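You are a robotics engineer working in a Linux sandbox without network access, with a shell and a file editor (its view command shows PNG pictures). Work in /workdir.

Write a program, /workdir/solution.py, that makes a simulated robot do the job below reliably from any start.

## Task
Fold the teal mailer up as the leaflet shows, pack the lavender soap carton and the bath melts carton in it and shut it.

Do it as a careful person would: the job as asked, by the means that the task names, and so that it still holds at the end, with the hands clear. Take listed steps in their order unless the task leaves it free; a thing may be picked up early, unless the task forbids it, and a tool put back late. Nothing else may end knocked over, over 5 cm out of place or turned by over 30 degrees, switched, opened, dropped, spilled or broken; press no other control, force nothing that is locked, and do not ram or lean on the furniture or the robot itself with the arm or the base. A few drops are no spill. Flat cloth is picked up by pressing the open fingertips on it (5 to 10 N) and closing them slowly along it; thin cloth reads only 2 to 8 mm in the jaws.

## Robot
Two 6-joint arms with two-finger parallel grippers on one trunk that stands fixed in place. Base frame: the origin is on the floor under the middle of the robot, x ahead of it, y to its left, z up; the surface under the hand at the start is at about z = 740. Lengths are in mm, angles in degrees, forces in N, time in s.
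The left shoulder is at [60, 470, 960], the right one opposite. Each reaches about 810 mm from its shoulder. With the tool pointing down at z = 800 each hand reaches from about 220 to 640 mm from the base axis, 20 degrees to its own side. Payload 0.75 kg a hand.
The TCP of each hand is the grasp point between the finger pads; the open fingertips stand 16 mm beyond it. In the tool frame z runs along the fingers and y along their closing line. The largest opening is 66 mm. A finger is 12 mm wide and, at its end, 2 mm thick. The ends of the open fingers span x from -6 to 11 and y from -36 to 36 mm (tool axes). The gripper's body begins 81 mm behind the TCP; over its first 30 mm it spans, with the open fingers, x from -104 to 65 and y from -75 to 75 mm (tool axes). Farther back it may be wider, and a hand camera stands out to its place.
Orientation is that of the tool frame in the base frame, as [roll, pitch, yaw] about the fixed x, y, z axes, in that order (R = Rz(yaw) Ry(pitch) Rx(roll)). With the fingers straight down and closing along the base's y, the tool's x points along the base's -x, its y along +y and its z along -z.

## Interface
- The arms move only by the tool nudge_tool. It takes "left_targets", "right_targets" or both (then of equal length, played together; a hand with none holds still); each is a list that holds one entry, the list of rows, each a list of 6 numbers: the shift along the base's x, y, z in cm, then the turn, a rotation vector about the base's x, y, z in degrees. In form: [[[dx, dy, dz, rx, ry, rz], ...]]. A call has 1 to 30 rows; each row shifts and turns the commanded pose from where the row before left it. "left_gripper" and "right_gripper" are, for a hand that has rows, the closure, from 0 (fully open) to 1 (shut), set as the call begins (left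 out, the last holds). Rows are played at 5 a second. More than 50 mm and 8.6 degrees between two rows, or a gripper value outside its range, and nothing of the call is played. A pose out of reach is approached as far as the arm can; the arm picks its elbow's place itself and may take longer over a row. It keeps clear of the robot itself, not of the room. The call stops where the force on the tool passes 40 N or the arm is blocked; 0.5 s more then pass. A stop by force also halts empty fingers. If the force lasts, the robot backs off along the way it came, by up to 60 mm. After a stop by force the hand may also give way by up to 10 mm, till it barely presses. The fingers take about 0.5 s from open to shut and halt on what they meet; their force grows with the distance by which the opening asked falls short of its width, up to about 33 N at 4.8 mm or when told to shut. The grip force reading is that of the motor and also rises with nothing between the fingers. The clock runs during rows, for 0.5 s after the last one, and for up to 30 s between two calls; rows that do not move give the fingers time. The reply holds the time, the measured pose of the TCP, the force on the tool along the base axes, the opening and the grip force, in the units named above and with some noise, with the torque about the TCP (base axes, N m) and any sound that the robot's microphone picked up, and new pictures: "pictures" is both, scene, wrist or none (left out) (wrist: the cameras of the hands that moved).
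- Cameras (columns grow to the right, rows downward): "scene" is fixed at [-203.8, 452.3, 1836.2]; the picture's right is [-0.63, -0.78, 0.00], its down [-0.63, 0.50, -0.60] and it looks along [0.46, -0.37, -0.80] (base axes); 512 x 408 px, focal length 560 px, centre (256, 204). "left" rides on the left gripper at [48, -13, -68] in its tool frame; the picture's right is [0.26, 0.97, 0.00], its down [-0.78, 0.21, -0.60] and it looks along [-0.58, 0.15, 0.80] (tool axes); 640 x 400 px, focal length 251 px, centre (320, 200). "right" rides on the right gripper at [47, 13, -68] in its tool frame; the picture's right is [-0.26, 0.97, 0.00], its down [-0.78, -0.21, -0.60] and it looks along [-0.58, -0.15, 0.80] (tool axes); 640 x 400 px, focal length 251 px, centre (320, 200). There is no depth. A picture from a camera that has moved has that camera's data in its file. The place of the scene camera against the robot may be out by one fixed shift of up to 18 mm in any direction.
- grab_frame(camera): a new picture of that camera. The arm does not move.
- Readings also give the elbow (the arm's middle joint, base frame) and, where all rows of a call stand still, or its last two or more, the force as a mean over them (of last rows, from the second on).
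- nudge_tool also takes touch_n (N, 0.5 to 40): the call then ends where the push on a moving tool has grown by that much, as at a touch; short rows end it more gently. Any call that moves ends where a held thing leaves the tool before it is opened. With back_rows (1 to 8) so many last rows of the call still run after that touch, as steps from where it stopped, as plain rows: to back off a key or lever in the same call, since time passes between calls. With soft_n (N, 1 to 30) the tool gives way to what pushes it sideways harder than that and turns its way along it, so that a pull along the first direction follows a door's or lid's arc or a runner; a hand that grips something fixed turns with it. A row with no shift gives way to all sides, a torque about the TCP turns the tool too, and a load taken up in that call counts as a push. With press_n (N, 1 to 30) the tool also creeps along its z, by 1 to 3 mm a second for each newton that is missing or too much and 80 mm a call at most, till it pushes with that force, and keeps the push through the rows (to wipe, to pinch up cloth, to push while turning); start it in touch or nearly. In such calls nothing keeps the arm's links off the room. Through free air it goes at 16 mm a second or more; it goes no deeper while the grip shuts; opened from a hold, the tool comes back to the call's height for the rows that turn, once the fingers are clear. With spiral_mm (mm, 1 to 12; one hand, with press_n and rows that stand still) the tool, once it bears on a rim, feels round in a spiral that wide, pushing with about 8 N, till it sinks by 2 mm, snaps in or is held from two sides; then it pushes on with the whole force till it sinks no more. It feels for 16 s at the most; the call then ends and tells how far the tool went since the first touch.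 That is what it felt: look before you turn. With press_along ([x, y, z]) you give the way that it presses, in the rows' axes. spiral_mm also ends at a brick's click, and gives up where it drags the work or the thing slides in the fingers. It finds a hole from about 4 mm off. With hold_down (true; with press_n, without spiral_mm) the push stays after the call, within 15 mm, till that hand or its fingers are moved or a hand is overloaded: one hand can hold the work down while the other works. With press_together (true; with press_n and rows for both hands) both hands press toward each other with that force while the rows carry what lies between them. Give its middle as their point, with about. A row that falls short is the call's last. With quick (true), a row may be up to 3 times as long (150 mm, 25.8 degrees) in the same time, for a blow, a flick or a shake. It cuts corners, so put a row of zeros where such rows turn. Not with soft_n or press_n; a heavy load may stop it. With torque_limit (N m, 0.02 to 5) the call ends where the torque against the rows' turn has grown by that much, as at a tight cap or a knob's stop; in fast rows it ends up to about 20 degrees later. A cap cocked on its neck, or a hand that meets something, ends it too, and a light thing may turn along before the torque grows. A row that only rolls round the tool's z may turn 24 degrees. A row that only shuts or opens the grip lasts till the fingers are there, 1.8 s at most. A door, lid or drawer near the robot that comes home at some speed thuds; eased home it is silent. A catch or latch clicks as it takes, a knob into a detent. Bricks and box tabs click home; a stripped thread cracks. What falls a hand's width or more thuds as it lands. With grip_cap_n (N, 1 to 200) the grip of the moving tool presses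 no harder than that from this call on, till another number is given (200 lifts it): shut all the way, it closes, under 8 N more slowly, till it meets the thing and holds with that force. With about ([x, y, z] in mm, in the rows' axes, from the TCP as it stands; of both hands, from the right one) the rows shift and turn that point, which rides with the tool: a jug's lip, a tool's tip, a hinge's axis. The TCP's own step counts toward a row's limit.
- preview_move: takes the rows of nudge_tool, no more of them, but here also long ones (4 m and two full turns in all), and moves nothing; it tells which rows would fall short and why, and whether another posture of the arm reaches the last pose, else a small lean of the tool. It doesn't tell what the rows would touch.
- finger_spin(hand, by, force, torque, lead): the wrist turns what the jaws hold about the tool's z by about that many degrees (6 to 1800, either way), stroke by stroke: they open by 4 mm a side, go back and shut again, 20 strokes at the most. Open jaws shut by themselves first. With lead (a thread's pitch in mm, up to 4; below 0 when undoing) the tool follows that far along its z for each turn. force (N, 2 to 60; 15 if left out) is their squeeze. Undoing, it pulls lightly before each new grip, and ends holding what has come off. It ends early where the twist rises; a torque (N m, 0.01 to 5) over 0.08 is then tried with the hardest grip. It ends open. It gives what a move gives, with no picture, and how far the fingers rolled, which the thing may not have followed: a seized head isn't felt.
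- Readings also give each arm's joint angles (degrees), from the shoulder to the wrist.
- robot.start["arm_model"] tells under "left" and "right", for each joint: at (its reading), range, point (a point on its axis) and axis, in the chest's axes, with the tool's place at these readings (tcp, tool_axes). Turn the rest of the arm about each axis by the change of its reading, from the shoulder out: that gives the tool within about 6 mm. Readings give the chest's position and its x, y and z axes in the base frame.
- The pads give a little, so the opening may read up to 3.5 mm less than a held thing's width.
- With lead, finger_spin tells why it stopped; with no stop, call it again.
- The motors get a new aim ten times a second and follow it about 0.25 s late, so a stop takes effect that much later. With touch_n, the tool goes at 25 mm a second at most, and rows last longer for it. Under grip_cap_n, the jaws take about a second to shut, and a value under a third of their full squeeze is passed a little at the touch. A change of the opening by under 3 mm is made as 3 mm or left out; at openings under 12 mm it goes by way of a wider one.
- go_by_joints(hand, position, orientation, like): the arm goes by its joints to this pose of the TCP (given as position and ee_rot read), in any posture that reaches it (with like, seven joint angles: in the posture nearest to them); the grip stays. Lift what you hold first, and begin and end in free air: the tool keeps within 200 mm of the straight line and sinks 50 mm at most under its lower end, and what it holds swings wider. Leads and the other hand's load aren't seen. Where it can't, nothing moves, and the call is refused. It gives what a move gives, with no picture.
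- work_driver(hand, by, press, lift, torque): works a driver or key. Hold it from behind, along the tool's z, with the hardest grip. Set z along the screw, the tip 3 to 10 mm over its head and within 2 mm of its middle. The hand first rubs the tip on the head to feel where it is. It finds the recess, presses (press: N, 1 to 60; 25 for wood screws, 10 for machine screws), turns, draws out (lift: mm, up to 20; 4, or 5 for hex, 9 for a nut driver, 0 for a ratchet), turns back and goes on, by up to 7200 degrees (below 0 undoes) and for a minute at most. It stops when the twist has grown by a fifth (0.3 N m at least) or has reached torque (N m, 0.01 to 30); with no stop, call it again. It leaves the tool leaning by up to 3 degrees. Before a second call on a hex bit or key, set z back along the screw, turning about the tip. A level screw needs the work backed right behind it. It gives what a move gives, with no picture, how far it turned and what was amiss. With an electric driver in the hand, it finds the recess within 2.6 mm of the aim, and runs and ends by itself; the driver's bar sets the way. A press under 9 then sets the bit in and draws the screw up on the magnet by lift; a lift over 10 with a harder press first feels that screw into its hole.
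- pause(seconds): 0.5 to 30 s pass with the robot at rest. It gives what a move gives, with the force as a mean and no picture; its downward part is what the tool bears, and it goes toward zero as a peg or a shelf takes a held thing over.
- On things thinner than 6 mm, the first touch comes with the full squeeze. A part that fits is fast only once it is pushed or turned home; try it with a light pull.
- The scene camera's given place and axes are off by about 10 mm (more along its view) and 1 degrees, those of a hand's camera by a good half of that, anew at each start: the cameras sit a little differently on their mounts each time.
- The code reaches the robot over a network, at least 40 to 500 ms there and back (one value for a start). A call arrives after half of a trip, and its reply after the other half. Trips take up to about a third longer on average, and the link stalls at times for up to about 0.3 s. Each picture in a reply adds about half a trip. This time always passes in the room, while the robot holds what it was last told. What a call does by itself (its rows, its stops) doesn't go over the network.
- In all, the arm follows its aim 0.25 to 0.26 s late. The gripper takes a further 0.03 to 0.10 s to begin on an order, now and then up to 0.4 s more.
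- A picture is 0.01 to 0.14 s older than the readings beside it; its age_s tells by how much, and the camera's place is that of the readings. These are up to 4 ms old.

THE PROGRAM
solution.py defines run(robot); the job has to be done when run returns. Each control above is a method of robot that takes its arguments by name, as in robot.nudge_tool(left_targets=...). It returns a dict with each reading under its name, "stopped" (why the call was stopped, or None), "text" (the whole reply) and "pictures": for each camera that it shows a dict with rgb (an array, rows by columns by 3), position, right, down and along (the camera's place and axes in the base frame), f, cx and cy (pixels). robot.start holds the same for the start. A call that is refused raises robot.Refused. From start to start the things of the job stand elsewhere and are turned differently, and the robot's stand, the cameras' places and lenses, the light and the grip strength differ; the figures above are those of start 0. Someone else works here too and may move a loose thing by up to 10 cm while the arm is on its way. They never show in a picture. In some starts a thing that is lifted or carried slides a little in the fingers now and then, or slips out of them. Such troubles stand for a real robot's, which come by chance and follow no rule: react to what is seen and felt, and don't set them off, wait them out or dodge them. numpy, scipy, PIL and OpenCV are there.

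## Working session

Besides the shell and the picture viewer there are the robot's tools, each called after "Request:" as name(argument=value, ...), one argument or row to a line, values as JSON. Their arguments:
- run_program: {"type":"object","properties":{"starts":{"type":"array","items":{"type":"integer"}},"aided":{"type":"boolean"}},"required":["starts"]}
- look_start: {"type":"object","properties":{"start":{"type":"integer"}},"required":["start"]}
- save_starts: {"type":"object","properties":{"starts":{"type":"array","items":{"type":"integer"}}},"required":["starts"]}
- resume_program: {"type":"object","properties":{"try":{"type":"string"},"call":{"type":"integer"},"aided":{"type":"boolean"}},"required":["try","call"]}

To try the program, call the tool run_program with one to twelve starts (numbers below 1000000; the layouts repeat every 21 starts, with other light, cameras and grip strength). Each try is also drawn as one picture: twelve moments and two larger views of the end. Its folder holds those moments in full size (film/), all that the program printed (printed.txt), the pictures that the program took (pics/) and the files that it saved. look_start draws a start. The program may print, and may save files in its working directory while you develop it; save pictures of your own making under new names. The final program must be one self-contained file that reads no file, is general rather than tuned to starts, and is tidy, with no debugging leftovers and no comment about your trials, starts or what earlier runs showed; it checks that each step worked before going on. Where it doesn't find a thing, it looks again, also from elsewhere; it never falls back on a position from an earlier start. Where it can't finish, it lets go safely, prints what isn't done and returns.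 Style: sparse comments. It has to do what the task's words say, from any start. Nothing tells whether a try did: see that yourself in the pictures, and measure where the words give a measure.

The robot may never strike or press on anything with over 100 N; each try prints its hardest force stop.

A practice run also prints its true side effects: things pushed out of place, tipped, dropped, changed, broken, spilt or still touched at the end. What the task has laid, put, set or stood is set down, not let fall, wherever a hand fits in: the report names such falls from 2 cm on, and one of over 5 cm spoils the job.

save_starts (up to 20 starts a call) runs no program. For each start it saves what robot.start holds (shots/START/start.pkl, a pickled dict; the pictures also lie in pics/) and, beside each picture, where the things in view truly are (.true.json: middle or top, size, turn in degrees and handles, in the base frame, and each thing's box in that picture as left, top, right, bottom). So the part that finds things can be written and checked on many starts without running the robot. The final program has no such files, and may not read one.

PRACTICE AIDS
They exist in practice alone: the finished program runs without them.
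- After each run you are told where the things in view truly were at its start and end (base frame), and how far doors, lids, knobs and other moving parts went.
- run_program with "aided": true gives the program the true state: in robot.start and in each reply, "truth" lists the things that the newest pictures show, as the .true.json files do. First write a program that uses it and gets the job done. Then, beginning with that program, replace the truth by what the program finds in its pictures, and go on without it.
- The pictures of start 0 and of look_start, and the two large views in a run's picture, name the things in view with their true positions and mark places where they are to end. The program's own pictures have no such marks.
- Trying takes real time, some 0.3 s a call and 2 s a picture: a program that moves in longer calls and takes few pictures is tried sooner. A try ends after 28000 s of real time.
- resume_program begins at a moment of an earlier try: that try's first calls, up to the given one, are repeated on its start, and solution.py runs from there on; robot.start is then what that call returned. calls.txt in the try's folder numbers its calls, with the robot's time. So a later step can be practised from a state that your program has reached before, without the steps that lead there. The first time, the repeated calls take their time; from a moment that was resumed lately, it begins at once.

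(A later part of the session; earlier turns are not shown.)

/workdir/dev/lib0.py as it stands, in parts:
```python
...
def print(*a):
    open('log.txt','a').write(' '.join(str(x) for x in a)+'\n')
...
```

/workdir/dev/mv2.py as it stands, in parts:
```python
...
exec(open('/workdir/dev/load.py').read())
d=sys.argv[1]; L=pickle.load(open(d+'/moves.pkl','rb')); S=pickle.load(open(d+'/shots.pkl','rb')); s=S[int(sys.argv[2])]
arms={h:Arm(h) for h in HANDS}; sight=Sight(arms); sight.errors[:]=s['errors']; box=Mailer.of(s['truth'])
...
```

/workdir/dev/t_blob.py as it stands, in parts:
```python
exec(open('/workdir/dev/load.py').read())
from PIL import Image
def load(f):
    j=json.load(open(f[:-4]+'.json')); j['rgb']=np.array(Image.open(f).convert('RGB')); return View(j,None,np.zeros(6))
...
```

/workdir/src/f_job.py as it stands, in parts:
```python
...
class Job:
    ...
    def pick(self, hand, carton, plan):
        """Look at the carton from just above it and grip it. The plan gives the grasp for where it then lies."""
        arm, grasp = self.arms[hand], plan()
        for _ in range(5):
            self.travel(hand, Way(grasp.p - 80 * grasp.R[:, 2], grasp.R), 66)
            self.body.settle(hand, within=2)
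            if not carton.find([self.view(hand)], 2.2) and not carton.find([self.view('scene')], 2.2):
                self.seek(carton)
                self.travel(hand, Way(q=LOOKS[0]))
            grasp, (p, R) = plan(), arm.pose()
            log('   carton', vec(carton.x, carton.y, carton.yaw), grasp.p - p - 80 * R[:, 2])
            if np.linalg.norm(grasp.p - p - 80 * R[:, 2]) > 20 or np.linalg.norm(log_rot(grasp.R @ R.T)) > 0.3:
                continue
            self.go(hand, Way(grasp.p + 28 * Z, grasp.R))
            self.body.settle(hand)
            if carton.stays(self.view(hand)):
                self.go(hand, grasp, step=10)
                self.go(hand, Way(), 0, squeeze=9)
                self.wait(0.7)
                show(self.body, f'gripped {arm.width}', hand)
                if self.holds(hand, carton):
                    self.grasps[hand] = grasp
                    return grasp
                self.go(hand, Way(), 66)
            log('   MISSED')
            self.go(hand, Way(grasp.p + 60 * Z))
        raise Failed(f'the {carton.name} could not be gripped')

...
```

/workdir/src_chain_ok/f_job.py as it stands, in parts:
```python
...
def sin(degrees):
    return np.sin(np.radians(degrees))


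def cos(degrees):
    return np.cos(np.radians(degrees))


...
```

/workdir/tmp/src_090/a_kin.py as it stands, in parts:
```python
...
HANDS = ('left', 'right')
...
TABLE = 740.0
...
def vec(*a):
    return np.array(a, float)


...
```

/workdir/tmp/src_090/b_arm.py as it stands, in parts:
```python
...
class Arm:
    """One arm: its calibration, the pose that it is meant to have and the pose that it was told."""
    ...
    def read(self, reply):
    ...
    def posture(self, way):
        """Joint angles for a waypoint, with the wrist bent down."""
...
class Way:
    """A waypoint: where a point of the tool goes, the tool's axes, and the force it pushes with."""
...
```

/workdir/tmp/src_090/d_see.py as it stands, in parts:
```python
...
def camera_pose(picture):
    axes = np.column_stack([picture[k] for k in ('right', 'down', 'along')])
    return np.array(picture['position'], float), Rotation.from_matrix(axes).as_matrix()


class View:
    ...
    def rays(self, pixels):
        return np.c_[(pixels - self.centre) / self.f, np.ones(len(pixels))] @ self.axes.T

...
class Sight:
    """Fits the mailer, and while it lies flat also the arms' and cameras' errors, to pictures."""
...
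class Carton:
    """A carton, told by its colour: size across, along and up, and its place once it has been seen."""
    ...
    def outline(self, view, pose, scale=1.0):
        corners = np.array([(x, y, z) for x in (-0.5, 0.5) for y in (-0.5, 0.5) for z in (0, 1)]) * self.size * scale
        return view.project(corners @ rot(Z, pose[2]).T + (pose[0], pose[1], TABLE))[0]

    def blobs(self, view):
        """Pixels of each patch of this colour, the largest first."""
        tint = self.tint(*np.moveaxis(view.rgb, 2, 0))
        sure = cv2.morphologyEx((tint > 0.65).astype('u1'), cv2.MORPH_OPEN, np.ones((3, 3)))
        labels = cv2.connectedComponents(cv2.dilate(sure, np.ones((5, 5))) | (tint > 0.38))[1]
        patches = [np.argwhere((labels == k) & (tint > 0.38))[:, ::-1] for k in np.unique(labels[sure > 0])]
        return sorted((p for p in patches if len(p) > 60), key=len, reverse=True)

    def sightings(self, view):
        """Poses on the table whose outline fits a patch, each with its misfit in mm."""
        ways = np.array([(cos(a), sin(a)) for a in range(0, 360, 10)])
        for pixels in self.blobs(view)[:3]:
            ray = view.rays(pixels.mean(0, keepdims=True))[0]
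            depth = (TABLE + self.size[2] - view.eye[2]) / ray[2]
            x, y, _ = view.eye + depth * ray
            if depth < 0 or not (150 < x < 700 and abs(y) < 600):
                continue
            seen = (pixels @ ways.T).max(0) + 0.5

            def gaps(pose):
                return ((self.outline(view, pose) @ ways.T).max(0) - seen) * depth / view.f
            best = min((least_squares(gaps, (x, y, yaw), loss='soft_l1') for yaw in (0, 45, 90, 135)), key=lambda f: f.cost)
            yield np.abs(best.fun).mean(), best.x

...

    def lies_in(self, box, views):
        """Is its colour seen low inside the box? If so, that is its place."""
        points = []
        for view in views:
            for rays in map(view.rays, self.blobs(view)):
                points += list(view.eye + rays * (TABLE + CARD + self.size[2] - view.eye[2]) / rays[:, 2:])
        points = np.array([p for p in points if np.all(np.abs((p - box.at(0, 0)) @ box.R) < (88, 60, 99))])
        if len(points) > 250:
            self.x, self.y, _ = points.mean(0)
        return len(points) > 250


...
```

View /workdir/tmp/m.png

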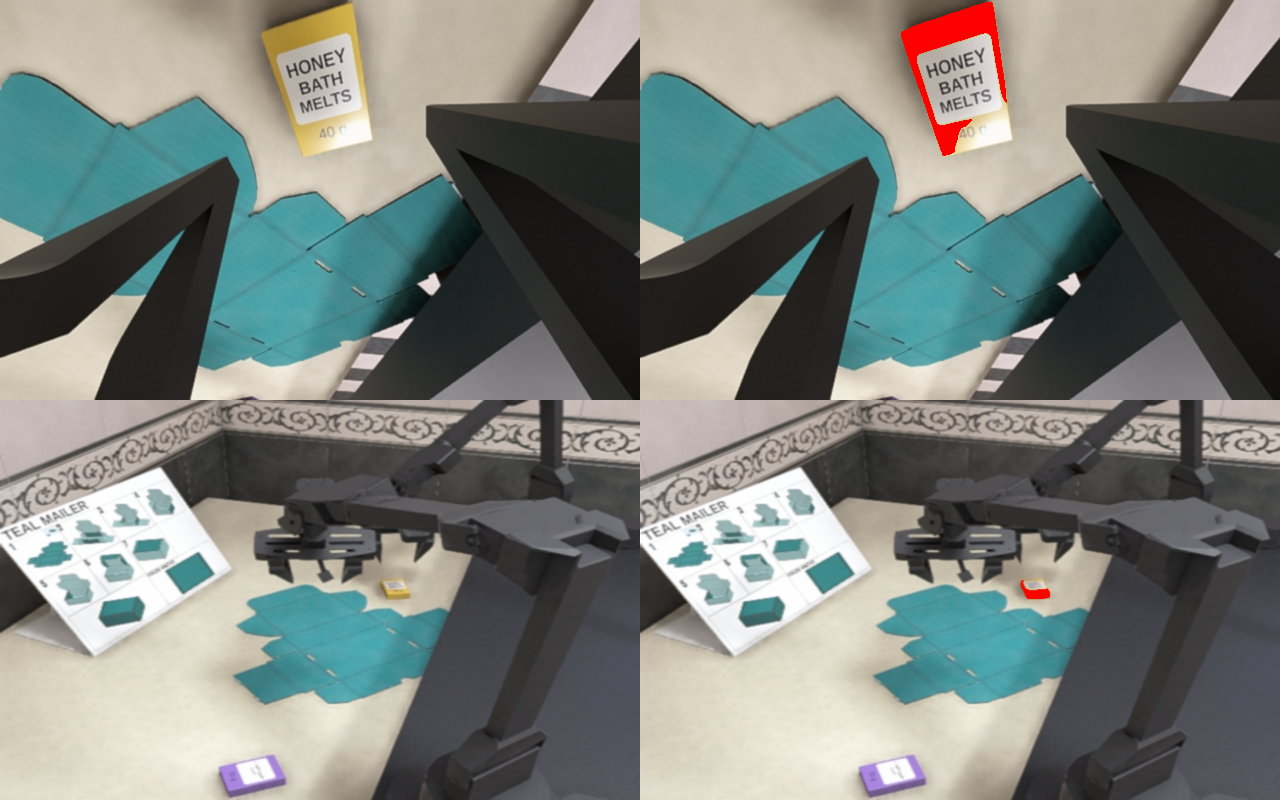

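```bash
cd /workdir && python3 - <<'E'
p='src/d_see.py'; s=open(p).read()
old=s[s.index('    def sightings(self, view):'):s.index('    def lies_in(self, box, views):')]
new='''    def patches(self, view):
        """Each patch on the table: its rough place, and a measure of how far a pose's outline stands out round it (mm)."""
        ways = np.array([(cos(a), sin(a)) for a in range(0, 360, 10)])
        for pixels in self.blobs(view)[:3]:
            ray = view.rays(pixels.mean(0, keepdims=True))[0]
            depth = (TABLE + self.size[2] - view.eye[2]) / ray[2]
            x, y, _ = view.eye + depth * ray
            seen = (pixels @ ways.T).max(0) + 0.5
            if depth > 0 and 150 < x < 700 and abs(y) < 600:
                yield x, y, lambda pose: ((self.outline(view, pose) @ ways.T).max(0) - seen) * depth / view.f

    def find(self, views, within):
        """Take the pose whose outline fits a patch best, if it does so within that many mm."""
        fits = [least_squares(gaps, (x, y, yaw), loss='soft_l1')
                for view in views for x, y, gaps in self.patches(view) for yaw in (0, 45, 90, 135)]
        fits = [fit for fit in fits if np.abs(fit.fun).mean() < within]
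        if fits:
            self.x, self.y, self.yaw = min(fits, key=lambda fit: fit.cost).x
        return bool(fits)

    def stays(self, view):
        """Is it still about where it was? Glare or the picture's edge may hide a part of it."""
        for _, _, gaps in self.patches(view):
            fit = least_squares(gaps, (self.x, self.y, self.yaw), loss='cauchy')
            moved = fit.x - (self.x, self.y, self.yaw)
            if np.median(np.abs(fit.fun)) < 3.5 and np.hypot(*moved[:2]) < 8 and abs(moved[2]) < 10:
                self.x, self.y, self.yaw = fit.x
                return True
        return False

'''
s=s.replace(old,new); open(p,'w').write(s)
p='src/f_job.py'; s=open(p).read()
old="""            if not carton.find([self.view(hand)], 2.2) and not carton.find([self.view('scene')], 2.2):
"""
new="""            view = self.view(hand)
            if not (carton.find([view], 2.2) or carton.stays(view) or carton.find([self.view('scene')], 2.2)):
"""
assert old in s; open(p,'w').write(s.replace(old,new))
E
cat > dev/t_stay.py <<'E'
# all hand pictures taken just above a carton: find and stays, with the run's calibration
exec(open('/workdir/dev/load.py').read())
from PIL import Image
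np.set_printoptions(precision=1)
for d in sorted(glob.glob(sys.argv[1])):
    sh=pickle.load(open(d+'/shots.pkl','rb'))[0]; arms={h:Arm(h) for h in HANDS}; S=Sight(arms); S.errors[:]=sh['errors']
    C={'left':Carton('l',(52,76,19),lavender),'right':Carton('b',(46,70,18),yellow)}; print(d)
    if '115' in d: C['right'].x,C['right'].y,C['right'].yaw=308.4,-222.2,24.2
    for f in sorted(glob.glob(d+'/pics/*t.png')):
        h=f.split('_')[-1][:-4]; j=json.load(open(f[:-4]+'.json')); a=arms[h]; a.camera=sh['camera'][h]
        eye,ax=camera_pose(j); R=ax@a.camera[1].T; p=eye-R@a.camera[0]
        if p[2]>860 or R[2,2]>-.8: continue
        S0=S.errors.copy(); S.errors[:]=0
        try: a.q=a.posture(Way(p,R,point=(0,0,0)))
        except Failed: continue
        finally: S.errors[:]=S0
        j['rgb']=np.array(Image.open(f).convert('RGB')); v=S.view(j,a); c=C[h]
        if not list(c.patches(v)) or len(c.blobs(v)[0])<1500: continue
        out=f'  {f.split("/")[-1]} z{p[2]:.0f}'; old=c.x,c.y,c.yaw
        if c.x is not None:
            for _,_,g in list(c.patches(v))[:0]: pass
            x,y,g=next(c.patches(v)); fit=least_squares(g,old,loss='cauchy'); out+=f' stays {c.stays(v)} med {np.median(abs(fit.fun)):.1f} min {fit.fun.min():.1f} d {fit.x-old}'; c.x,c.y,c.yaw=old
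        if p[2]>810: out+=f' find {c.find([v],2.2)} {vec(c.x or 0,c.y or 0,c.yaw or 0)}'
        print(out)
E
python3 dev/t_stay.py 'runs/102_start11[0-5]' 2>&1 | cut -c1-130 | awk '/start115/{n=1} n==0||n++<6'
```

```text
runs/102_start110
  048_left.png z841 find True [476.2 272.1 -21.7]
  054_left.png z789 stays True med 0.1 min -0.6 d [ 0.  -0.2  0.2]
  067_left.png z844 stays False med 3.3 min -20.4 d [-125.9  136.1   40.6] find True [350.6 408.2 129.8]
  073_right.png z841 find True [ 484.2 -293.8   49.1]
  078_right.png z787 stays True med 0.3 min -0.1 d [-0.3 -0.3 -0.1]
  089_right.png z842 stays False med 0.6 min -0.2 d [-135.9 -118.4    1.4] find True [ 348.3 -412.1   50.6]
  613_left.png z840 stays True med 0.5 min -0.7 d [-0.2  0.5  0.2] find True [350.4 408.8 130. ]
  618_left.png z789 stays True med 0.3 min -0.5 d [ 0.5 -0.   0.1]
  650_left.png z839 stays True med 0.4 min -0.8 d [ 5.7 -2.5 -0.8] find True [356.1 406.2 129.2]
  652_left.png z789 stays True med 0.3 min -0.5 d [ 0.3 -0.1  0.2]
  671_right.png z840 stays True med 0.7 min -1.1 d [-1.6  2.5  0.2] find True [ 346.9 -409.8   50.8]
  676_right.png z789 stays True med 0.6 min -0.6 d [ 0.1  0.3 -0.6]
  691_right.png z838 stays False med 0.8 min -0.9 d [34.5 95.6 16.3] find False [ 346.9 -409.8   50.8]
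  694_right.png z839 stays False med 0.8 min -1.1 d [33.4 94.9 15.7] find True [ 380.4 -315.3   67. ]
  699_right.png z788 stays True med 0.6 min -0.6 d [-0.1 -0.2 -0.9]
  721_left.png z801 stays False med 8.8 min -20.4 d [  49.3 -376.1   -2.4]
  734_left.png z801 stays False med 0.7 min -0.6 d [  50.1 -382.4  -39. ]
  766_right.png z804 stays False med 17.0 min -20.8 d [ 19.2 300.6 -21.8]
runs/102_start111
  024_left.png z851 find False [0. 0. 0.]
  049_left.png z845 find True [461.9 173.5  88.3]
  054_left.png z790 stays True med 0.7 min -0.7 d [0.4 0.3 0.1]
  067_left.png z845 stays False med 0.7 min -0.3 d [-107.8  237.4 -138.4] find True [354.  410.8 129.8]
  075_right.png z842 find True [ 435.3 -429.5  104.2]
  080_right.png z789 stays True med 0.3 min -0.4 d [-0.2 -0.5  0.1]
  091_right.png z843 stays False med 4.2 min -21.2 d [-84.5  16.6  11.4] find True [ 350.8 -412.9   49.6]
  580_left.png z840 stays True med 1.0 min -0.8 d [ 0.5 -1.6  0.5] find True [354.6 409.3 130.2]
  585_left.png z790 stays True med 1.0 min -0.4 d [-0.   0.2 -0.3]
  605_right.png z838 stays True med 0.6 min -0.9 d [-3.1  1.3 -0.2] find True [ 347.6 -411.2   49.3]
  608_right.png z787 stays False med 9.8 min -15.6 d [-58.4  27.9  64.3]
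  612_right.png z839 stays False med 3.9 min -0.9 d [-88.8   1.8 -10.6] find False [ 347.6 -411.2   49.3]
  615_right.png z839 stays False med 0.6 min -1.2 d [-90.3  -4.2  -1. ] find True [ 257.3 -414.7   48.1]
  617_right.png z789 stays True med 0.4 min -1.1 d [ 0.3 -0.  -0.4]
  642_left.png z804 stays False med 7.7 min -1.0 d [  73.5 -390.5   25.6]
  655_left.png z803 stays False med 7.0 min -8.1 d [  73.3 -406.4   42. ]
  686_right.png z804 stays False med 5.4 min -6.3 d [172.5 402.2 -50.7]
runs/102_start112
  024_left.png z850 find True [533.3 167.1  22. ]
  025_right.png z851 find False [0. 0. 0.]
  049_left.png z843 stays True med 0.3 min -0.3 d [-0.8 -0.6  0.3] find True [532.6 166.5  22.3]
  055_left.png z786 stays True med 0.3 min -0.3 d [-0.1  0.1  0. ]
  069_left.png z843 stays False med 5.6 min -26.8 d [-177.9  243.5  -30. ] find True [350.2 413.3 130.1]
  077_right.png z840 find True [ 591.4 -296.6   87. ]
  081_right.png z788 stays True med 0.4 min -1.2 d [-0.1 -0.4  0. ]
  092_right.png z842 stays False med 5.2 min -17.1 d [-240.1 -106.8 -139.4] find True [ 351.2 -411.9   49.8]
  639_left.png z839 stays True med 0.7 min -1.1 d [-0.3 -0.8  0.4] find True [349.8 412.4 130.9]
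  642_left.png z788 stays True med 0.4 min -0.6 d [ 0.5  0.9 -0.8]
  663_right.png z838 stays True med 0.2 min -1.2 d [-2.  -0.9 -0.2] find True [ 349.3 -412.8   49.6]
  677_right.png z840 stays False med 0.2 min -1.0 d [ 48.2 -65.3  -0.7] find True [ 397.5 -478.1   49. ]
  681_right.png z789 stays True med 0.3 min -1.5 d [-0.1 -0.6  0.4]
  705_left.png z803 stays False med 7.7 min -0.7 d [  78.7 -391.9   24.1]
  718_left.png z803 stays False med 0.5 min -0.5 d [  60.8 -388.1  -38.6]
  749_right.png z805 stays False med 8.7 min -2.8 d [ 24.6 452.1  -1.1]
runs/102_start113
  024_left.png z851 find True [571.7 163.6  53. ]
  049_left.png z844 stays True med 0.3 min -0.3 d [-0.9  0.  -0.4] find True [570.8 163.6  52.7]
  055_left.png z794 stays True med 0.6 min -0.7 d [ 0.2 -0.2  0.2]
  068_left.png z843 stays False med 0.5 min -0.4 d [-220.   246.8   77.9] find True [350.9 410.4 130.5]
  075_right.png z844 find True [ 511.8 -340.9  124.7]
  079_right.png z791 stays True med 0.4 min -0.2 d [ 0.2  0.  -0.3]
  090_right.png z845 stays False med 3.9 min -20.1 d [-162.5  -71.1  -10.3] find True [ 349.3 -411.3   49.1]
  631_left.png z839 stays True med 0.8 min -0.6 d [-0.3 -0.9 -0.3] find True [350.5 408.9 130.5]
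  636_left.png z790 stays True med 0.4 min -0.5 d [-0.1  0.7 -0.2]
  651_left.png z840 stays False med 0.6 min -0.6 d [ 30.7 -81.6 -12.9] find True [381.1 327.8 117.5]
  653_left.png z839 stays True med 0.9 min -0.4 d [ 0.1 -0.2  1. ] find True [380.9 326.7 119.1]
  655_left.png z790 stays True med 0.4 min -0.8 d [-0.1  1.2 -0.9]
  670_right.png z838 stays True med 0.7 min -1.1 d [-0.3  2.6  0.3] find True [ 349.1 -409.    49.5]
  673_right.png z788 stays True med 0.6 min -0.5 d [ 0.   0.9 -0.8]
  696_left.png z801 stays False med 9.0 min -15.6 d [  53.8 -316.9   17. ]
  709_left.png z801 stays False med 5.2 min -11.7 d [  53.6 -314.8  -49. ]
runs/102_start114
  050_left.png z842 find True [339.6 319.3 131.6]
  056_left.png z791 stays True med 0.3 min -0.5 d [-0.1 -0.   0.1]
  068_left.png z846 stays False med 0.3 min -0.6 d [12.3 92.4 -0.9] find True [351.9 411.7 130.7]
  075_right.png z842 find True [ 340.7 -289.4   54.6]
  081_right.png z790 stays True med 0.3 min -0.2 d [-0.2 -0.2  0.1]
  095_right.png z846 stays False med 0.4 min -0.2 d [  13.3 -123.9   -6.1] find True [ 354.1 -413.2   48.5]
  635_left.png z839 stays True med 0.5 min -0.8 d [-0.3 -0.7  0. ] find True [351.5 410.7 130.8]
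  640_left.png z790 stays True med 0.3 min -0.5 d [ 0.2  0.7 -0.1]
  660_right.png z838 stays True med 0.7 min -0.9 d [-2.2  1.4  0.2] find True [ 352.  -412.1   48.8]
  664_right.png z789 stays True med 0.6 min -0.6 d [ 0.3  0.2 -0.6]
  686_left.png z807 stays False med 11.5 min -0.3 d [  75.7 -387.6  -11.5]
  699_left.png z806 stays False med 7.2 min -10.2 d [  60.7 -378.5  113.9]
runs/102_start115
  024_left.png z850 find True [542.3 226.3 120.6]
  049_left.png z845 stays True med 0.6 min -1.0 d [-0.   0.6  0.4] find True [542.3 226.9 121. ]
  051_left.png z792 stays True med 0.6 min -0.5 d [-0.1 -0.2  0.2]
  062_left.png z846 stays False med 124.0 min -217.6 d [220.9 541.3 100.6] find True [349.3 410.9 128.9]
```

```bash
cd /workdir && sed -i 's/np.median(np.abs(fit.fun)) < 3.5/np.median(np.abs(fit.fun)) < 2.5/' src/d_see.py && python3 dev/t_stay.py 'runs/102_start115' 2>&1 | cut -c1-130 | sed -n '6,10p'; grep -h -B3 -A3 MISSED runs/102_start112/log.txt | cut -c1-150; grep -h -E 'slipped|thud|left the tool' runs/102_*/log.txt | grep -v 'held thing left' | cut -c1-150; python3 dev/dry2.py park 60; python3 dev/final.py
```

```text
  069_right.png z844 stays True med 0.6 min -1.2 d [0.  4.4 2.3] find False [ 308.4 -222.2   24.2]
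  089_right.png z844 stays True med 0.7 min -1.0 d [-0.2  4.4  2.5] find False [ 308.4 -222.2   24.2]
  109_right.png z844 stays True med 0.7 min -1.2 d [-0.   4.2  2.6] find False [ 308.4 -222.2   24.2]
  128_right.png z844 stays True med 0.6 min -1.4 d [-0.2  3.9  2.4] find False [ 308.4 -222.2   24.2]
  147_right.png z844 stays True med 0.6 min -1.0 d [0.  4.2 2.5] find False [ 308.4 -222.2   24.2]
#620 1321s == pack the lavender soap carton  | 408,-2 -87.0  BW=89 FW=89 LIW=86 LOW=90 LWT=94 RIW=92 ROW=90 RWT=88 
CK 620
   carton [ 350.2 -410.9   49.4] [-0.   0.9  0.7]
   MISSED
   carton [ 400.8 -474.8   52.1] [ 50.9 -63.6  -0.2]
   carton [ 399.  -476.2   49. ] [-2.7 -0.9 -0.9]
#643 1355s gripped 45.2 r:e0,0,0 F1,-1,2 | 408,-2 -87.0   
TROUBLE pack the lavender soap carton Failed('the lavender soap carton slipped out')
TROUBLE pack the bath melts carton Failed('the bath melts carton slipped out')
TROUBLE pack the lavender soap carton Failed('the lavender soap carton slipped out')
park 0 of 60
1559 lines, widest 151
```

```bash
cd /workdir && cp -r src tmp/src_103 && cp solution.py tmp/final_103.py && python3 -c "import solution; print(solution.run)" && grep -c -E 'truth|log\(|show\(' solution.py
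```

```text
<function run at 0x7f848b307c40>
0
```

Request:
run_program(
  starts=[115,117,118,119,120,131,132,133,134,136,137,144],
  aided=false,
)

```text
start 115: the program ran to its end; ended at 1224 s after 720 calls; force stops 0; side effects: none; picture: runs/103_start115/film.png
truly, at the start (base frame, mm): teal mailer middle [305.0, 35.0, 741.0], turned -127.0 degrees; lavender soap carton middle [542.0, 227.0, 749.0], turned 121.0 degrees; teal mailer inside top [309.0, 33.0, 743.0], turned -127.0 degrees; bath melts carton middle [310.0, -218.0, 749.0], turned -154.0 degrees; teal mailer right back ear middle [305.0, -109.0, 741.0], turned to 0.0 degrees (shut 90.0, open 0.0); teal mailer right lid wing middle [381.0, -155.0, 741.0], turned to 0.0 degrees (shut 90.0, open 0.0); teal mailer back wall middle [376.0, -18.0, 741.0], turned to -0.0 degrees (shut 90.0, open 0.0); teal mailer lid middle [444.0, -71.0, 741.0], turned to -0.0 degrees (shut 90.0, open 0.0); teal mailer right outer wall middle [230.0, -64.0, 741.0], turned to -0.0 degrees (shut 90.0, open 0.0); teal mailer right wall top middle [209.0, -92.0, 741.0], turned to 0.0 degrees (shut 90.0, open 0.0); teal mailer right inner wall middle [188.0, -119.0, 741.0], turned to 0.0 degrees (shut 90.0, open 0.0); teal mailer left wall top middle [402.0, 162.0, 741.0], turned to 0.0 degrees (shut 90.0, open 0.0); teal mailer left inner wall middle [423.0, 190.0, 741.0], turned to 0.0 degrees (shut 90.0, open 0.0); teal mailer tuck flap middle [510.0, -121.0, 741.0], turned to -0.0 degrees (shut 90.0, open 0.0); teal mailer left front ear middle [306.0, 179.0, 741.0], turned to -0.0 degrees (shut 90.0, open 0.0); teal mailer left outer wall middle [381.0, 135.0, 741.0], turned to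 -0.0 degrees (shut 90.0, open 0.0)
truly, at the end (base frame, mm): teal mailer middle [403.0, -4.0, 741.0], turned -87.0 degrees; lavender soap carton middle [350.0, 411.0, 749.0], turned 130.0 degrees; teal mailer inside top [407.0, -4.0, 743.0], turned -87.0 degrees; bath melts carton middle [348.0, -408.0, 749.0], turned -130.0 degrees; teal mailer left lid wing middle [457.0, 104.0, 860.0], turned to 0.0 degrees (shut 90.0, open 0.0); teal mailer right lid wing middle [469.0, -106.0, 860.0], turned to -0.2 degrees (shut 90.0, open 0.0); teal mailer tuck flap middle [466.0, -1.0, 942.0], turned to 0.8 degrees (shut 90.0, open 0.0); teal mailer right wall top middle [408.0, -94.0, 805.0], turned to 89.7 degrees (shut 90.0, open 0.0); teal mailer left inner wall middle [393.0, 177.0, 770.0], turned to 16.9 degrees (shut 90.0, open 0.0); teal mailer left front ear middle [364.0, 91.0, 772.0], turned to 73.4 degrees (shut 90.0, open 0.0); teal mailer right outer wall middle [408.0, -98.0, 773.0], turned to 89.5 degrees (shut 90.0, open 0.0); teal mailer right inner wall middle [408.0, -90.0, 774.0], turned to 89.7 degrees (shut 90.0, open 0.0); teal mailer lid middle [463.0, -1.0, 859.0], turned to -0.3 degrees (shut 90.0, open 0.0); teal mailer left back ear middle [431.0, 91.0, 772.0], turned to 81.1 degrees (shut 90.0, open 0.0); teal mailer right back ear middle [441.0, -92.0, 772.0], turned to 89.5 degrees (shut 90.0, open 0.0); teal mailer left wall top middle [394.0, 155.0, 744.0], turned to 33.0 degrees (shut 90.0, open 0.0)
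truly, parts that move: teal mailer right back ear turns from 90 (shut) to 0 (open) degrees: 0 at the start, -32 to 138.9 on the way, 89.5 at the end; teal mailer right lid wing turns from 90 (shut) to 0 (open) degrees: 0 at the start, -1.6 to 1.1 on the way, -0.2 at the end; teal mailer back wall turns from 90 (shut) to 0 (open) degrees: -0 at the start, -0 to 149.3 on the way, 88.4 at the end; teal mailer lid turns from 90 (shut) to 0 (open) degrees: -0 at the start, -6.8 to 13.4 on the way, -0.3 at the end; teal mailer right outer wall turns from 90 (shut) to 0 (open) degrees: -0 at the start, -0 to 90.7 on the way, 89.5 at the end; teal mailer right wall top turns from 90 (shut) to 0 (open) degrees: 0 at the start, -0.1 to 94.5 on the way, 89.7 at the end; teal mailer right inner wall turns from 90 (shut) to 0 (open) degrees: 0 at the start, 0 to 110.8 on the way, 89.7 at the end; teal mailer left wall top turns from 90 (shut) to 0 (open) degrees: 0 at the start, -4.9 to 69.6 on the way, 33 at the end
Not done: roll the left side wall (the side wall does not stay up), and the steps after it.

start 117: the program ran to its end; ended at 1292 s after 734 calls; force stops 0; side effects: none; picture: runs/103_start117/film.png
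truly, at the start (base frame, mm): teal mailer middle [328.0, -29.0, 741.0], turned -66.0 degrees; lavender soap carton middle [345.0, 298.0, 749.0], turned -80.0 degrees; teal mailer inside top [331.0, -28.0, 743.0], turned -66.0 degrees; bath melts carton middle [418.0, -392.0, 749.0], turned 52.0 degrees; teal mailer left lid wing middle [444.0, 138.0, 741.0], turned to 0.0 degrees (shut 90.0, open 0.0); teal mailer left back ear middle [360.0, 111.0, 741.0], turned to 0.0 degrees (shut 90.0, open 0.0); teal mailer lid middle [487.0, 42.0, 741.0], turned to -0.0 degrees (shut 90.0, open 0.0); teal mailer back wall middle [408.0, 7.0, 741.0], turned to -0.0 degrees (shut 90.0, open 0.0); teal mailer left outer wall middle [277.0, 85.0, 741.0], turned to -0.0 degrees (shut 90.0, open 0.0); teal mailer left wall top middle [263.0, 117.0, 741.0], turned to 0.0 degrees (shut 90.0, open 0.0); teal mailer left inner wall middle [249.0, 148.0, 741.0], turned to 0.0 degrees (shut 90.0, open 0.0); teal mailer tuck flap middle [563.0, 75.0, 741.0], turned to -0.0 degrees (shut 90.0, open 0.0); teal mailer right wall top middle [393.0, -175.0, 741.0], turned to 0.0 degrees (shut 90.0, open 0.0); teal mailer right inner wall middle [407.0, -207.0, 741.0], turned to 0.0 degrees (shut 90.0, open 0.0); teal mailer right outer wall middle [379.0, -144.0, 741.0], turned to -0.0 degrees (shut 90.0, open 0.0); teal mailer right front ear middle [295.0, -170.0, 741.0], turned to -0.0 degrees (shut 90.0, open 0.0)
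truly, at the end (base frame, mm): teal mailer right wall top middle [412.0, -97.0, 805.0], turned to 87.0 degrees (shut 90.0, open 0.0); teal mailer left wall top middle [408.0, 84.0, 805.0], turned to 88.9 degrees (shut 90.0, open 0.0); teal mailer right lid wing middle [412.0, -86.0, 779.0], turned to 97.2 degrees (shut 90.0, open 0.0); teal mailer right outer wall middle [412.0, -100.0, 773.0], turned to 89.6 degrees (shut 90.0, open 0.0); teal mailer left outer wall middle [408.0, 87.0, 773.0], turned to 89.6 degrees (shut 90.0, open 0.0); teal mailer right inner wall middle [412.0, -93.0, 774.0], turned to 92.3 degrees (shut 90.0, open 0.0); teal mailer left lid wing middle [410.0, 72.0, 779.0], turned to 97.6 degrees (shut 90.0, open 0.0); teal mailer left inner wall middle [408.0, 80.0, 774.0], turned to 90.4 degrees (shut 90.0, open 0.0); teal mailer lid middle [410.0, -6.0, 802.0], turned to 91.2 degrees (shut 90.0, open 0.0); teal mailer front wall middle [353.0, -7.0, 773.0], turned to 89.2 degrees (shut 90.0, open 0.0); teal mailer tuck flap middle [356.0, -7.0, 772.0], turned to 88.4 degrees (shut 90.0, open 0.0); teal mailer back wall middle [466.0, -5.0, 773.0], turned to 91.2 degrees (shut 90.0, open 0.0); mailer leaflet middle [732.0, -58.0, 873.0], turned -79.0 degrees
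truly, parts that move: teal mailer left lid wing turns from 90 (shut) to 0 (open) degrees: 0 at the start, 0 to 167.1 on the way, 97.6 at the end; teal mailer left back ear turns from 90 (shut) to 0 (open) degrees: 0 at the start, -36.5 to 141.9 on the way, 89.5 at the end; teal mailer lid turns from 90 (shut) to 0 (open) degrees: -0 at the start, -3.6 to 91.2 on the way, 91.2 at the end; teal mailer back wall turns from 90 (shut) to 0 (open) degrees: -0 at the start, -0 to 150.5 on the way, 91.2 at the end; teal mailer left outer wall turns from 90 (shut) to 0 (open) degrees: -0 at the start, -0.1 to 90.4 on the way, 89.6 at the end; teal mailer left wall top turns from 90 (shut) to 0 (open) degrees: 0 at the start, -0.1 to 98.7 on the way, 88.9 at the end; teal mailer left inner wall turns from 90 (shut) to 0 (open) degrees: 0 at the start, 0 to 103.2 on the way, 90.4 at the end; teal mailer tuck flap turns from 90 (shut) to 0 (open) degrees: -0 at the start, -1.8 to 127.3 on the way, 88.4 at the end
The mailer is folded up, packed and shut.

start 118: the program ran to its end; ended at 1530 s after 762 calls; force stops 0; side effects: none; picture: runs/103_start118/film.png
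truly, at the start (base frame, mm): teal mailer middle [323.0, 162.0, 741.0], turned -89.0 degrees; lavender soap carton middle [576.0, 294.0, 749.0], turned 135.0 degrees; teal mailer inside top [327.0, 162.0, 743.0], turned -89.0 degrees; bath melts carton middle [495.0, -261.0, 749.0], turned 167.0 degrees; teal mailer right inner wall middle [326.0, -32.0, 741.0], turned to 0.0 degrees (shut 90.0, open 0.0); teal mailer right wall top middle [325.0, 2.0, 741.0], turned to 0.0 degrees (shut 90.0, open 0.0); teal mailer right outer wall middle [325.0, 37.0, 741.0], turned to 0.0 degrees (shut 90.0, open 0.0); teal mailer right back ear middle [411.0, 49.0, 741.0], turned to -0.0 degrees (shut 90.0, open 0.0); teal mailer right front ear middle [238.0, 46.0, 741.0], turned to -0.0 degrees (shut 90.0, open 0.0); teal mailer back wall middle [411.0, 164.0, 741.0], turned to 0.0 degrees (shut 90.0, open 0.0); teal mailer front wall middle [235.0, 161.0, 741.0], turned to 0.0 degrees (shut 90.0, open 0.0); teal mailer lid middle [497.0, 165.0, 742.0], turned to 0.0 degrees (shut 90.0, open 0.0); teal mailer tuck flap middle [580.0, 166.0, 742.0], turned to 0.0 degrees (shut 90.0, open 0.0); teal mailer left back ear middle [408.0, 279.0, 742.0], turned to 0.0 degrees (shut 90.0, open 0.0); teal mailer left outer wall middle [321.0, 287.0, 741.0], turned to -0.0 degrees (shut 90.0, open 0.0); teal mailer left front ear middle [234.0, 276.0, 741.0], turned to -0.0 degrees (shut 90.0, open 0.0)
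truly, at the end (base frame, mm): teal mailer right wall top middle [406.0, -103.0, 805.0], turned to 89.6 degrees (shut 90.0, open 0.0); teal mailer left wall top middle [406.0, 77.0, 804.0], turned to 93.6 degrees (shut 90.0, open 0.0); teal mailer right lid wing middle [406.0, -92.0, 779.0], turned to 98.3 degrees (shut 90.0, open 0.0); teal mailer right outer wall middle [406.0, -107.0, 773.0], turned to 89.6 degrees (shut 90.0, open 0.0); teal mailer right inner wall middle [406.0, -99.0, 774.0], turned to 89.7 degrees (shut 90.0, open 0.0); teal mailer left outer wall middle [406.0, 81.0, 773.0], turned to 89.6 degrees (shut 90.0, open 0.0); teal mailer left lid wing middle [407.0, 66.0, 779.0], turned to 97.2 degrees (shut 90.0, open 0.0); teal mailer left inner wall middle [406.0, 73.0, 773.0], turned to 85.8 degrees (shut 90.0, open 0.0); teal mailer lid middle [406.0, -13.0, 802.0], turned to 91.2 degrees (shut 90.0, open 0.0); teal mailer front wall middle [349.0, -13.0, 773.0], turned to 89.2 degrees (shut 90.0, open 0.0); teal mailer tuck flap middle [352.0, -13.0, 772.0], turned to 88.4 degrees (shut 90.0, open 0.0); teal mailer back wall middle [462.0, -13.0, 773.0], turned to 91.2 degrees (shut 90.0, open 0.0)
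truly, parts that move: teal mailer right inner wall turns from 90 (shut) to 0 (open) degrees: 0 at the start, 0 to 109.7 on the way, 89.7 at the end; teal mailer right wall top turns from 90 (shut) to 0 (open) degrees: 0 at the start, -0.2 to 98.5 on the way, 89.6 at the end; teal mailer right outer wall turns from 90 (shut) to 0 (open) degrees: 0 at the start, 0 to 90.5 on the way, 89.6 at the end; teal mailer right back ear turns from 90 (shut) to 0 (open) degrees: -0 at the start, -30.5 to 141.2 on the way, 89.5 at the end; teal mailer right front ear turns from 90 (shut) to 0 (open) degrees: -0 at the start, -28.7 to 141.4 on the way, 89.5 at the end; teal mailer back wall turns from 90 (shut) to 0 (open) degrees: 0 at the start, 0 to 148.9 on the way, 91.2 at the end; teal mailer front wall turns from 90 (shut) to 0 (open) degrees: 0 at the start, 0 to 148.8 on the way, 89.2 at the end; teal mailer lid turns from 90 (shut) to 0 (open) degrees: 0 at the start, -4.1 to 91.2 on the way, 91.2 at the end
The mailer is folded up, packed and shut.

start 119: the program ran to its end; ended at 1425 s after 743 calls; force stops 0; side effects: none; picture: runs/103_start119/film.png
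truly, at the start (base frame, mm): teal mailer middle [308.0, -130.0, 741.0], turned -101.0 degrees; lavender soap carton middle [420.0, 263.0, 749.0], turned 120.0 degrees; teal mailer inside top [312.0, -130.0, 743.0], turned -101.0 degrees; bath melts carton middle [417.0, -412.0, 749.0], turned 115.0 degrees; teal mailer right back ear middle [370.0, -259.0, 741.0], turned to 0.0 degrees (shut 90.0, open 0.0); teal mailer right inner wall middle [270.0, -320.0, 741.0], turned to 0.0 degrees (shut 90.0, open 0.0); teal mailer right lid wing middle [459.0, -267.0, 741.0], turned to 0.0 degrees (shut 90.0, open 0.0); teal mailer right wall top middle [277.0, -286.0, 741.0], turned to 0.0 degrees (shut 90.0, open 0.0); teal mailer left front ear middle [246.0, 0.0, 741.0], turned to -0.0 degrees (shut 90.0, open 0.0); teal mailer left outer wall middle [332.0, -7.0, 741.0], turned to -0.0 degrees (shut 90.0, open 0.0); teal mailer left wall top middle [339.0, 27.0, 741.0], turned to 0.0 degrees (shut 90.0, open 0.0); teal mailer right outer wall middle [283.0, -252.0, 741.0], turned to -0.0 degrees (shut 90.0, open 0.0); teal mailer left inner wall middle [346.0, 61.0, 741.0], turned to 0.0 degrees (shut 90.0, open 0.0); teal mailer left back ear middle [415.0, -34.0, 741.0], turned to 0.0 degrees (shut 90.0, open 0.0); teal mailer front wall middle [222.0, -112.0, 741.0], turned to 0.0 degrees (shut 90.0, open 0.0); teal mailer back wall middle [394.0, -147.0, 741.0], turned to -0.0 degrees (shut 90.0, open 0.0)
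truly, at the end (base frame, mm): teal mailer right wall top middle [412.0, -92.0, 804.0], turned to 90.7 degrees (shut 90.0, open 0.0); teal mailer left wall top middle [412.0, 89.0, 804.0], turned to 93.2 degrees (shut 90.0, open 0.0); teal mailer right outer wall middle [412.0, -95.0, 773.0], turned to 89.6 degrees (shut 90.0, open 0.0); teal mailer right lid wing middle [413.0, -80.0, 779.0], turned to 98.2 degrees (shut 90.0, open 0.0); teal mailer right inner wall middle [412.0, -88.0, 773.0], turned to 88.6 degrees (shut 90.0, open 0.0); teal mailer left outer wall middle [412.0, 92.0, 773.0], turned to 89.6 degrees (shut 90.0, open 0.0); teal mailer left lid wing middle [413.0, 77.0, 779.0], turned to 99.2 degrees (shut 90.0, open 0.0); teal mailer left inner wall middle [412.0, 85.0, 773.0], turned to 86.2 degrees (shut 90.0, open 0.0); teal mailer lid middle [413.0, -2.0, 802.0], turned to 91.2 degrees (shut 90.0, open 0.0); teal mailer front wall middle [355.0, -2.0, 773.0], turned to 89.2 degrees (shut 90.0, open 0.0); teal mailer tuck flap middle [358.0, -2.0, 772.0], turned to 88.4 degrees (shut 90.0, open 0.0); teal mailer back wall middle [468.0, -2.0, 773.0], turned to 91.2 degrees (shut 90.0, open 0.0)
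truly, parts that move: teal mailer right back ear turns from 90 (shut) to 0 (open) degrees: 0 at the start, -43.7 to 142.4 on the way, 89.5 at the end; teal mailer right inner wall turns from 90 (shut) to 0 (open) degrees: 0 at the start, 0 to 110.4 on the way, 88.6 at the end; teal mailer right lid wing turns from 90 (shut) to 0 (open) degrees: 0 at the start, -10.9 to 167.6 on the way, 98.2 at the end; teal mailer right wall top turns from 90 (shut) to 0 (open) degrees: 0 at the start, -0.1 to 98 on the way, 90.7 at the end; teal mailer left front ear turns from 90 (shut) to 0 (open) degrees: -0 at the start, -32.6 to 146.1 on the way, 89.5 at the end; teal mailer left outer wall turns from 90 (shut) to 0 (open) degrees: -0 at the start, -0 to 90.4 on the way, 89.6 at the end; teal mailer left wall top turns from 90 (shut) to 0 (open) degrees: 0 at the start, -0.1 to 98.3 on the way, 93.2 at the end; teal mailer right outer wall turns from 90 (shut) to 0 (open) degrees: -0 at the start, -0 to 90.4 on the way, 89.6 at the end
The mailer is folded up, packed and shut.

start 120: the program ran to its end; ended at 1507 s after 708 calls; force stops 0; side effects: none; picture: runs/103_start120/film.png
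truly, at the start (base frame, mm): teal mailer middle [348.0, 19.0, 741.0], turned -96.0 degrees; lavender soap carton middle [535.0, 204.0, 749.0], turned 55.0 degrees; teal mailer inside top [352.0, 19.0, 743.0], turned -96.0 degrees; bath melts carton middle [442.0, -269.0, 749.0], turned -25.0 degrees; teal mailer left outer wall middle [362.0, 143.0, 741.0], turned to -0.0 degrees (shut 90.0, open 0.0); teal mailer left wall top middle [366.0, 178.0, 741.0], turned to 0.0 degrees (shut 90.0, open 0.0); teal mailer left inner wall middle [370.0, 212.0, 741.0], turned to 0.0 degrees (shut 90.0, open 0.0); teal mailer left back ear middle [447.0, 124.0, 741.0], turned to 0.0 degrees (shut 90.0, open 0.0); teal mailer left front ear middle [275.0, 143.0, 741.0], turned to -0.0 degrees (shut 90.0, open 0.0); teal mailer right outer wall middle [334.0, -105.0, 741.0], turned to -0.0 degrees (shut 90.0, open 0.0); teal mailer right wall top middle [330.0, -140.0, 741.0], turned to 0.0 degrees (shut 90.0, open 0.0); teal mailer right inner wall middle [327.0, -174.0, 741.0], turned to 0.0 degrees (shut 90.0, open 0.0); teal mailer back wall middle [436.0, 9.0, 741.0], turned to -0.0 degrees (shut 90.0, open 0.0); teal mailer left lid wing middle [533.0, 104.0, 741.0], turned to 0.0 degrees (shut 90.0, open 0.0); teal mailer right back ear middle [422.0, -105.0, 741.0], turned to 0.0 degrees (shut 90.0, open 0.0); teal mailer right front ear middle [249.0, -86.0, 741.0], turned to -0.0 degrees (shut 90.0, open 0.0)
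truly, at the end (base frame, mm): teal mailer right wall top middle [404.0, -96.0, 805.0], turned to 87.7 degrees (shut 90.0, open 0.0); teal mailer left wall top middle [397.0, 84.0, 804.0], turned to 92.2 degrees (shut 90.0, open 0.0); teal mailer right lid wing middle [405.0, -84.0, 779.0], turned to 99.9 degrees (shut 90.0, open 0.0); teal mailer right outer wall middle [405.0, -99.0, 773.0], turned to 89.6 degrees (shut 90.0, open 0.0); teal mailer right inner wall middle [404.0, -92.0, 774.0], turned to 91.6 degrees (shut 90.0, open 0.0); teal mailer left outer wall middle [397.0, 88.0, 773.0], turned to 89.6 degrees (shut 90.0, open 0.0); teal mailer left lid wing middle [398.0, 73.0, 779.0], turned to 98.1 degrees (shut 90.0, open 0.0); teal mailer left inner wall middle [397.0, 80.0, 773.0], turned to 87.1 degrees (shut 90.0, open 0.0); teal mailer lid middle [401.0, -6.0, 802.0], turned to 91.2 degrees (shut 90.0, open 0.0); teal mailer front wall middle [344.0, -8.0, 773.0], turned to 89.2 degrees (shut 90.0, open 0.0); teal mailer tuck flap middle [347.0, -8.0, 772.0], turned to 88.4 degrees (shut 90.0, open 0.0); teal mailer back wall middle [456.0, -3.0, 773.0], turned to 91.2 degrees (shut 90.0, open 0.0)
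truly, parts that move: teal mailer left outer wall turns from 90 (shut) to 0 (open) degrees: -0 at the start, -0 to 90.4 on the way, 89.6 at the end; teal mailer left wall top turns from 90 (shut) to 0 (open) degrees: 0 at the start, -0.1 to 98.4 on the way, 92.2 at the end; teal mailer left inner wall turns from 90 (shut) to 0 (open) degrees: 0 at the start, 0 to 109.9 on the way, 87.1 at the end; teal mailer left back ear turns from 90 (shut) to 0 (open) degrees: 0 at the start, -36.6 to 137.9 on the way, 89.5 at the end; teal mailer left front ear turns from 90 (shut) to 0 (open) degrees: -0 at the start, -31.5 to 140.3 on the way, 89.5 at the end; teal mailer right outer wall turns from 90 (shut) to 0 (open) degrees: -0 at the start, -0 to 90.4 on the way, 89.6 at the end; teal mailer right wall top turns from 90 (shut) to 0 (open) degrees: 0 at the start, -0.1 to 98.7 on the way, 87.7 at the end; teal mailer right inner wall turns from 90 (shut) to 0 (open) degrees: 0 at the start, 0 to 109.6 on the way, 91.6 at the end
The mailer is folded up, packed and shut.

start 131: the program ran to its end; ended at 1279 s after 730 calls; force stops 0; side effects: none; picture: runs/103_start131/film.png
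truly, at the start (base frame, mm): teal mailer middle [316.0, -83.0, 741.0], turned -93.0 degrees; lavender soap carton middle [471.0, 272.0, 749.0], turned 158.0 degrees; teal mailer inside top [320.0, -84.0, 743.0], turned -93.0 degrees; bath melts carton middle [479.0, -293.0, 749.0], turned 49.0 degrees; teal mailer left wall top middle [325.0, 76.0, 741.0], turned to 0.0 degrees (shut 90.0, open 0.0); teal mailer left outer wall middle [323.0, 41.0, 741.0], turned to -0.0 degrees (shut 90.0, open 0.0); teal mailer left inner wall middle [327.0, 110.0, 741.0], turned to 0.0 degrees (shut 90.0, open 0.0); teal mailer left back ear middle [409.0, 27.0, 741.0], turned to 0.0 degrees (shut 90.0, open 0.0); teal mailer left front ear middle [236.0, 36.0, 741.0], turned to -0.0 degrees (shut 90.0, open 0.0); teal mailer right back ear middle [396.0, -203.0, 741.0], turned to 0.0 degrees (shut 90.0, open 0.0); teal mailer left lid wing middle [496.0, 12.0, 741.0], turned to 0.0 degrees (shut 90.0, open 0.0); teal mailer back wall middle [404.0, -88.0, 741.0], turned to -0.0 degrees (shut 90.0, open 0.0); teal mailer right outer wall middle [309.0, -208.0, 741.0], turned to -0.0 degrees (shut 90.0, open 0.0); teal mailer right wall top middle [307.0, -243.0, 741.0], turned to 0.0 degrees (shut 90.0, open 0.0); teal mailer front wall middle [228.0, -78.0, 741.0], turned to 0.0 degrees (shut 90.0, open 0.0); teal mailer right inner wall middle [305.0, -277.0, 741.0], turned to 0.0 degrees (shut 90.0, open 0.0)
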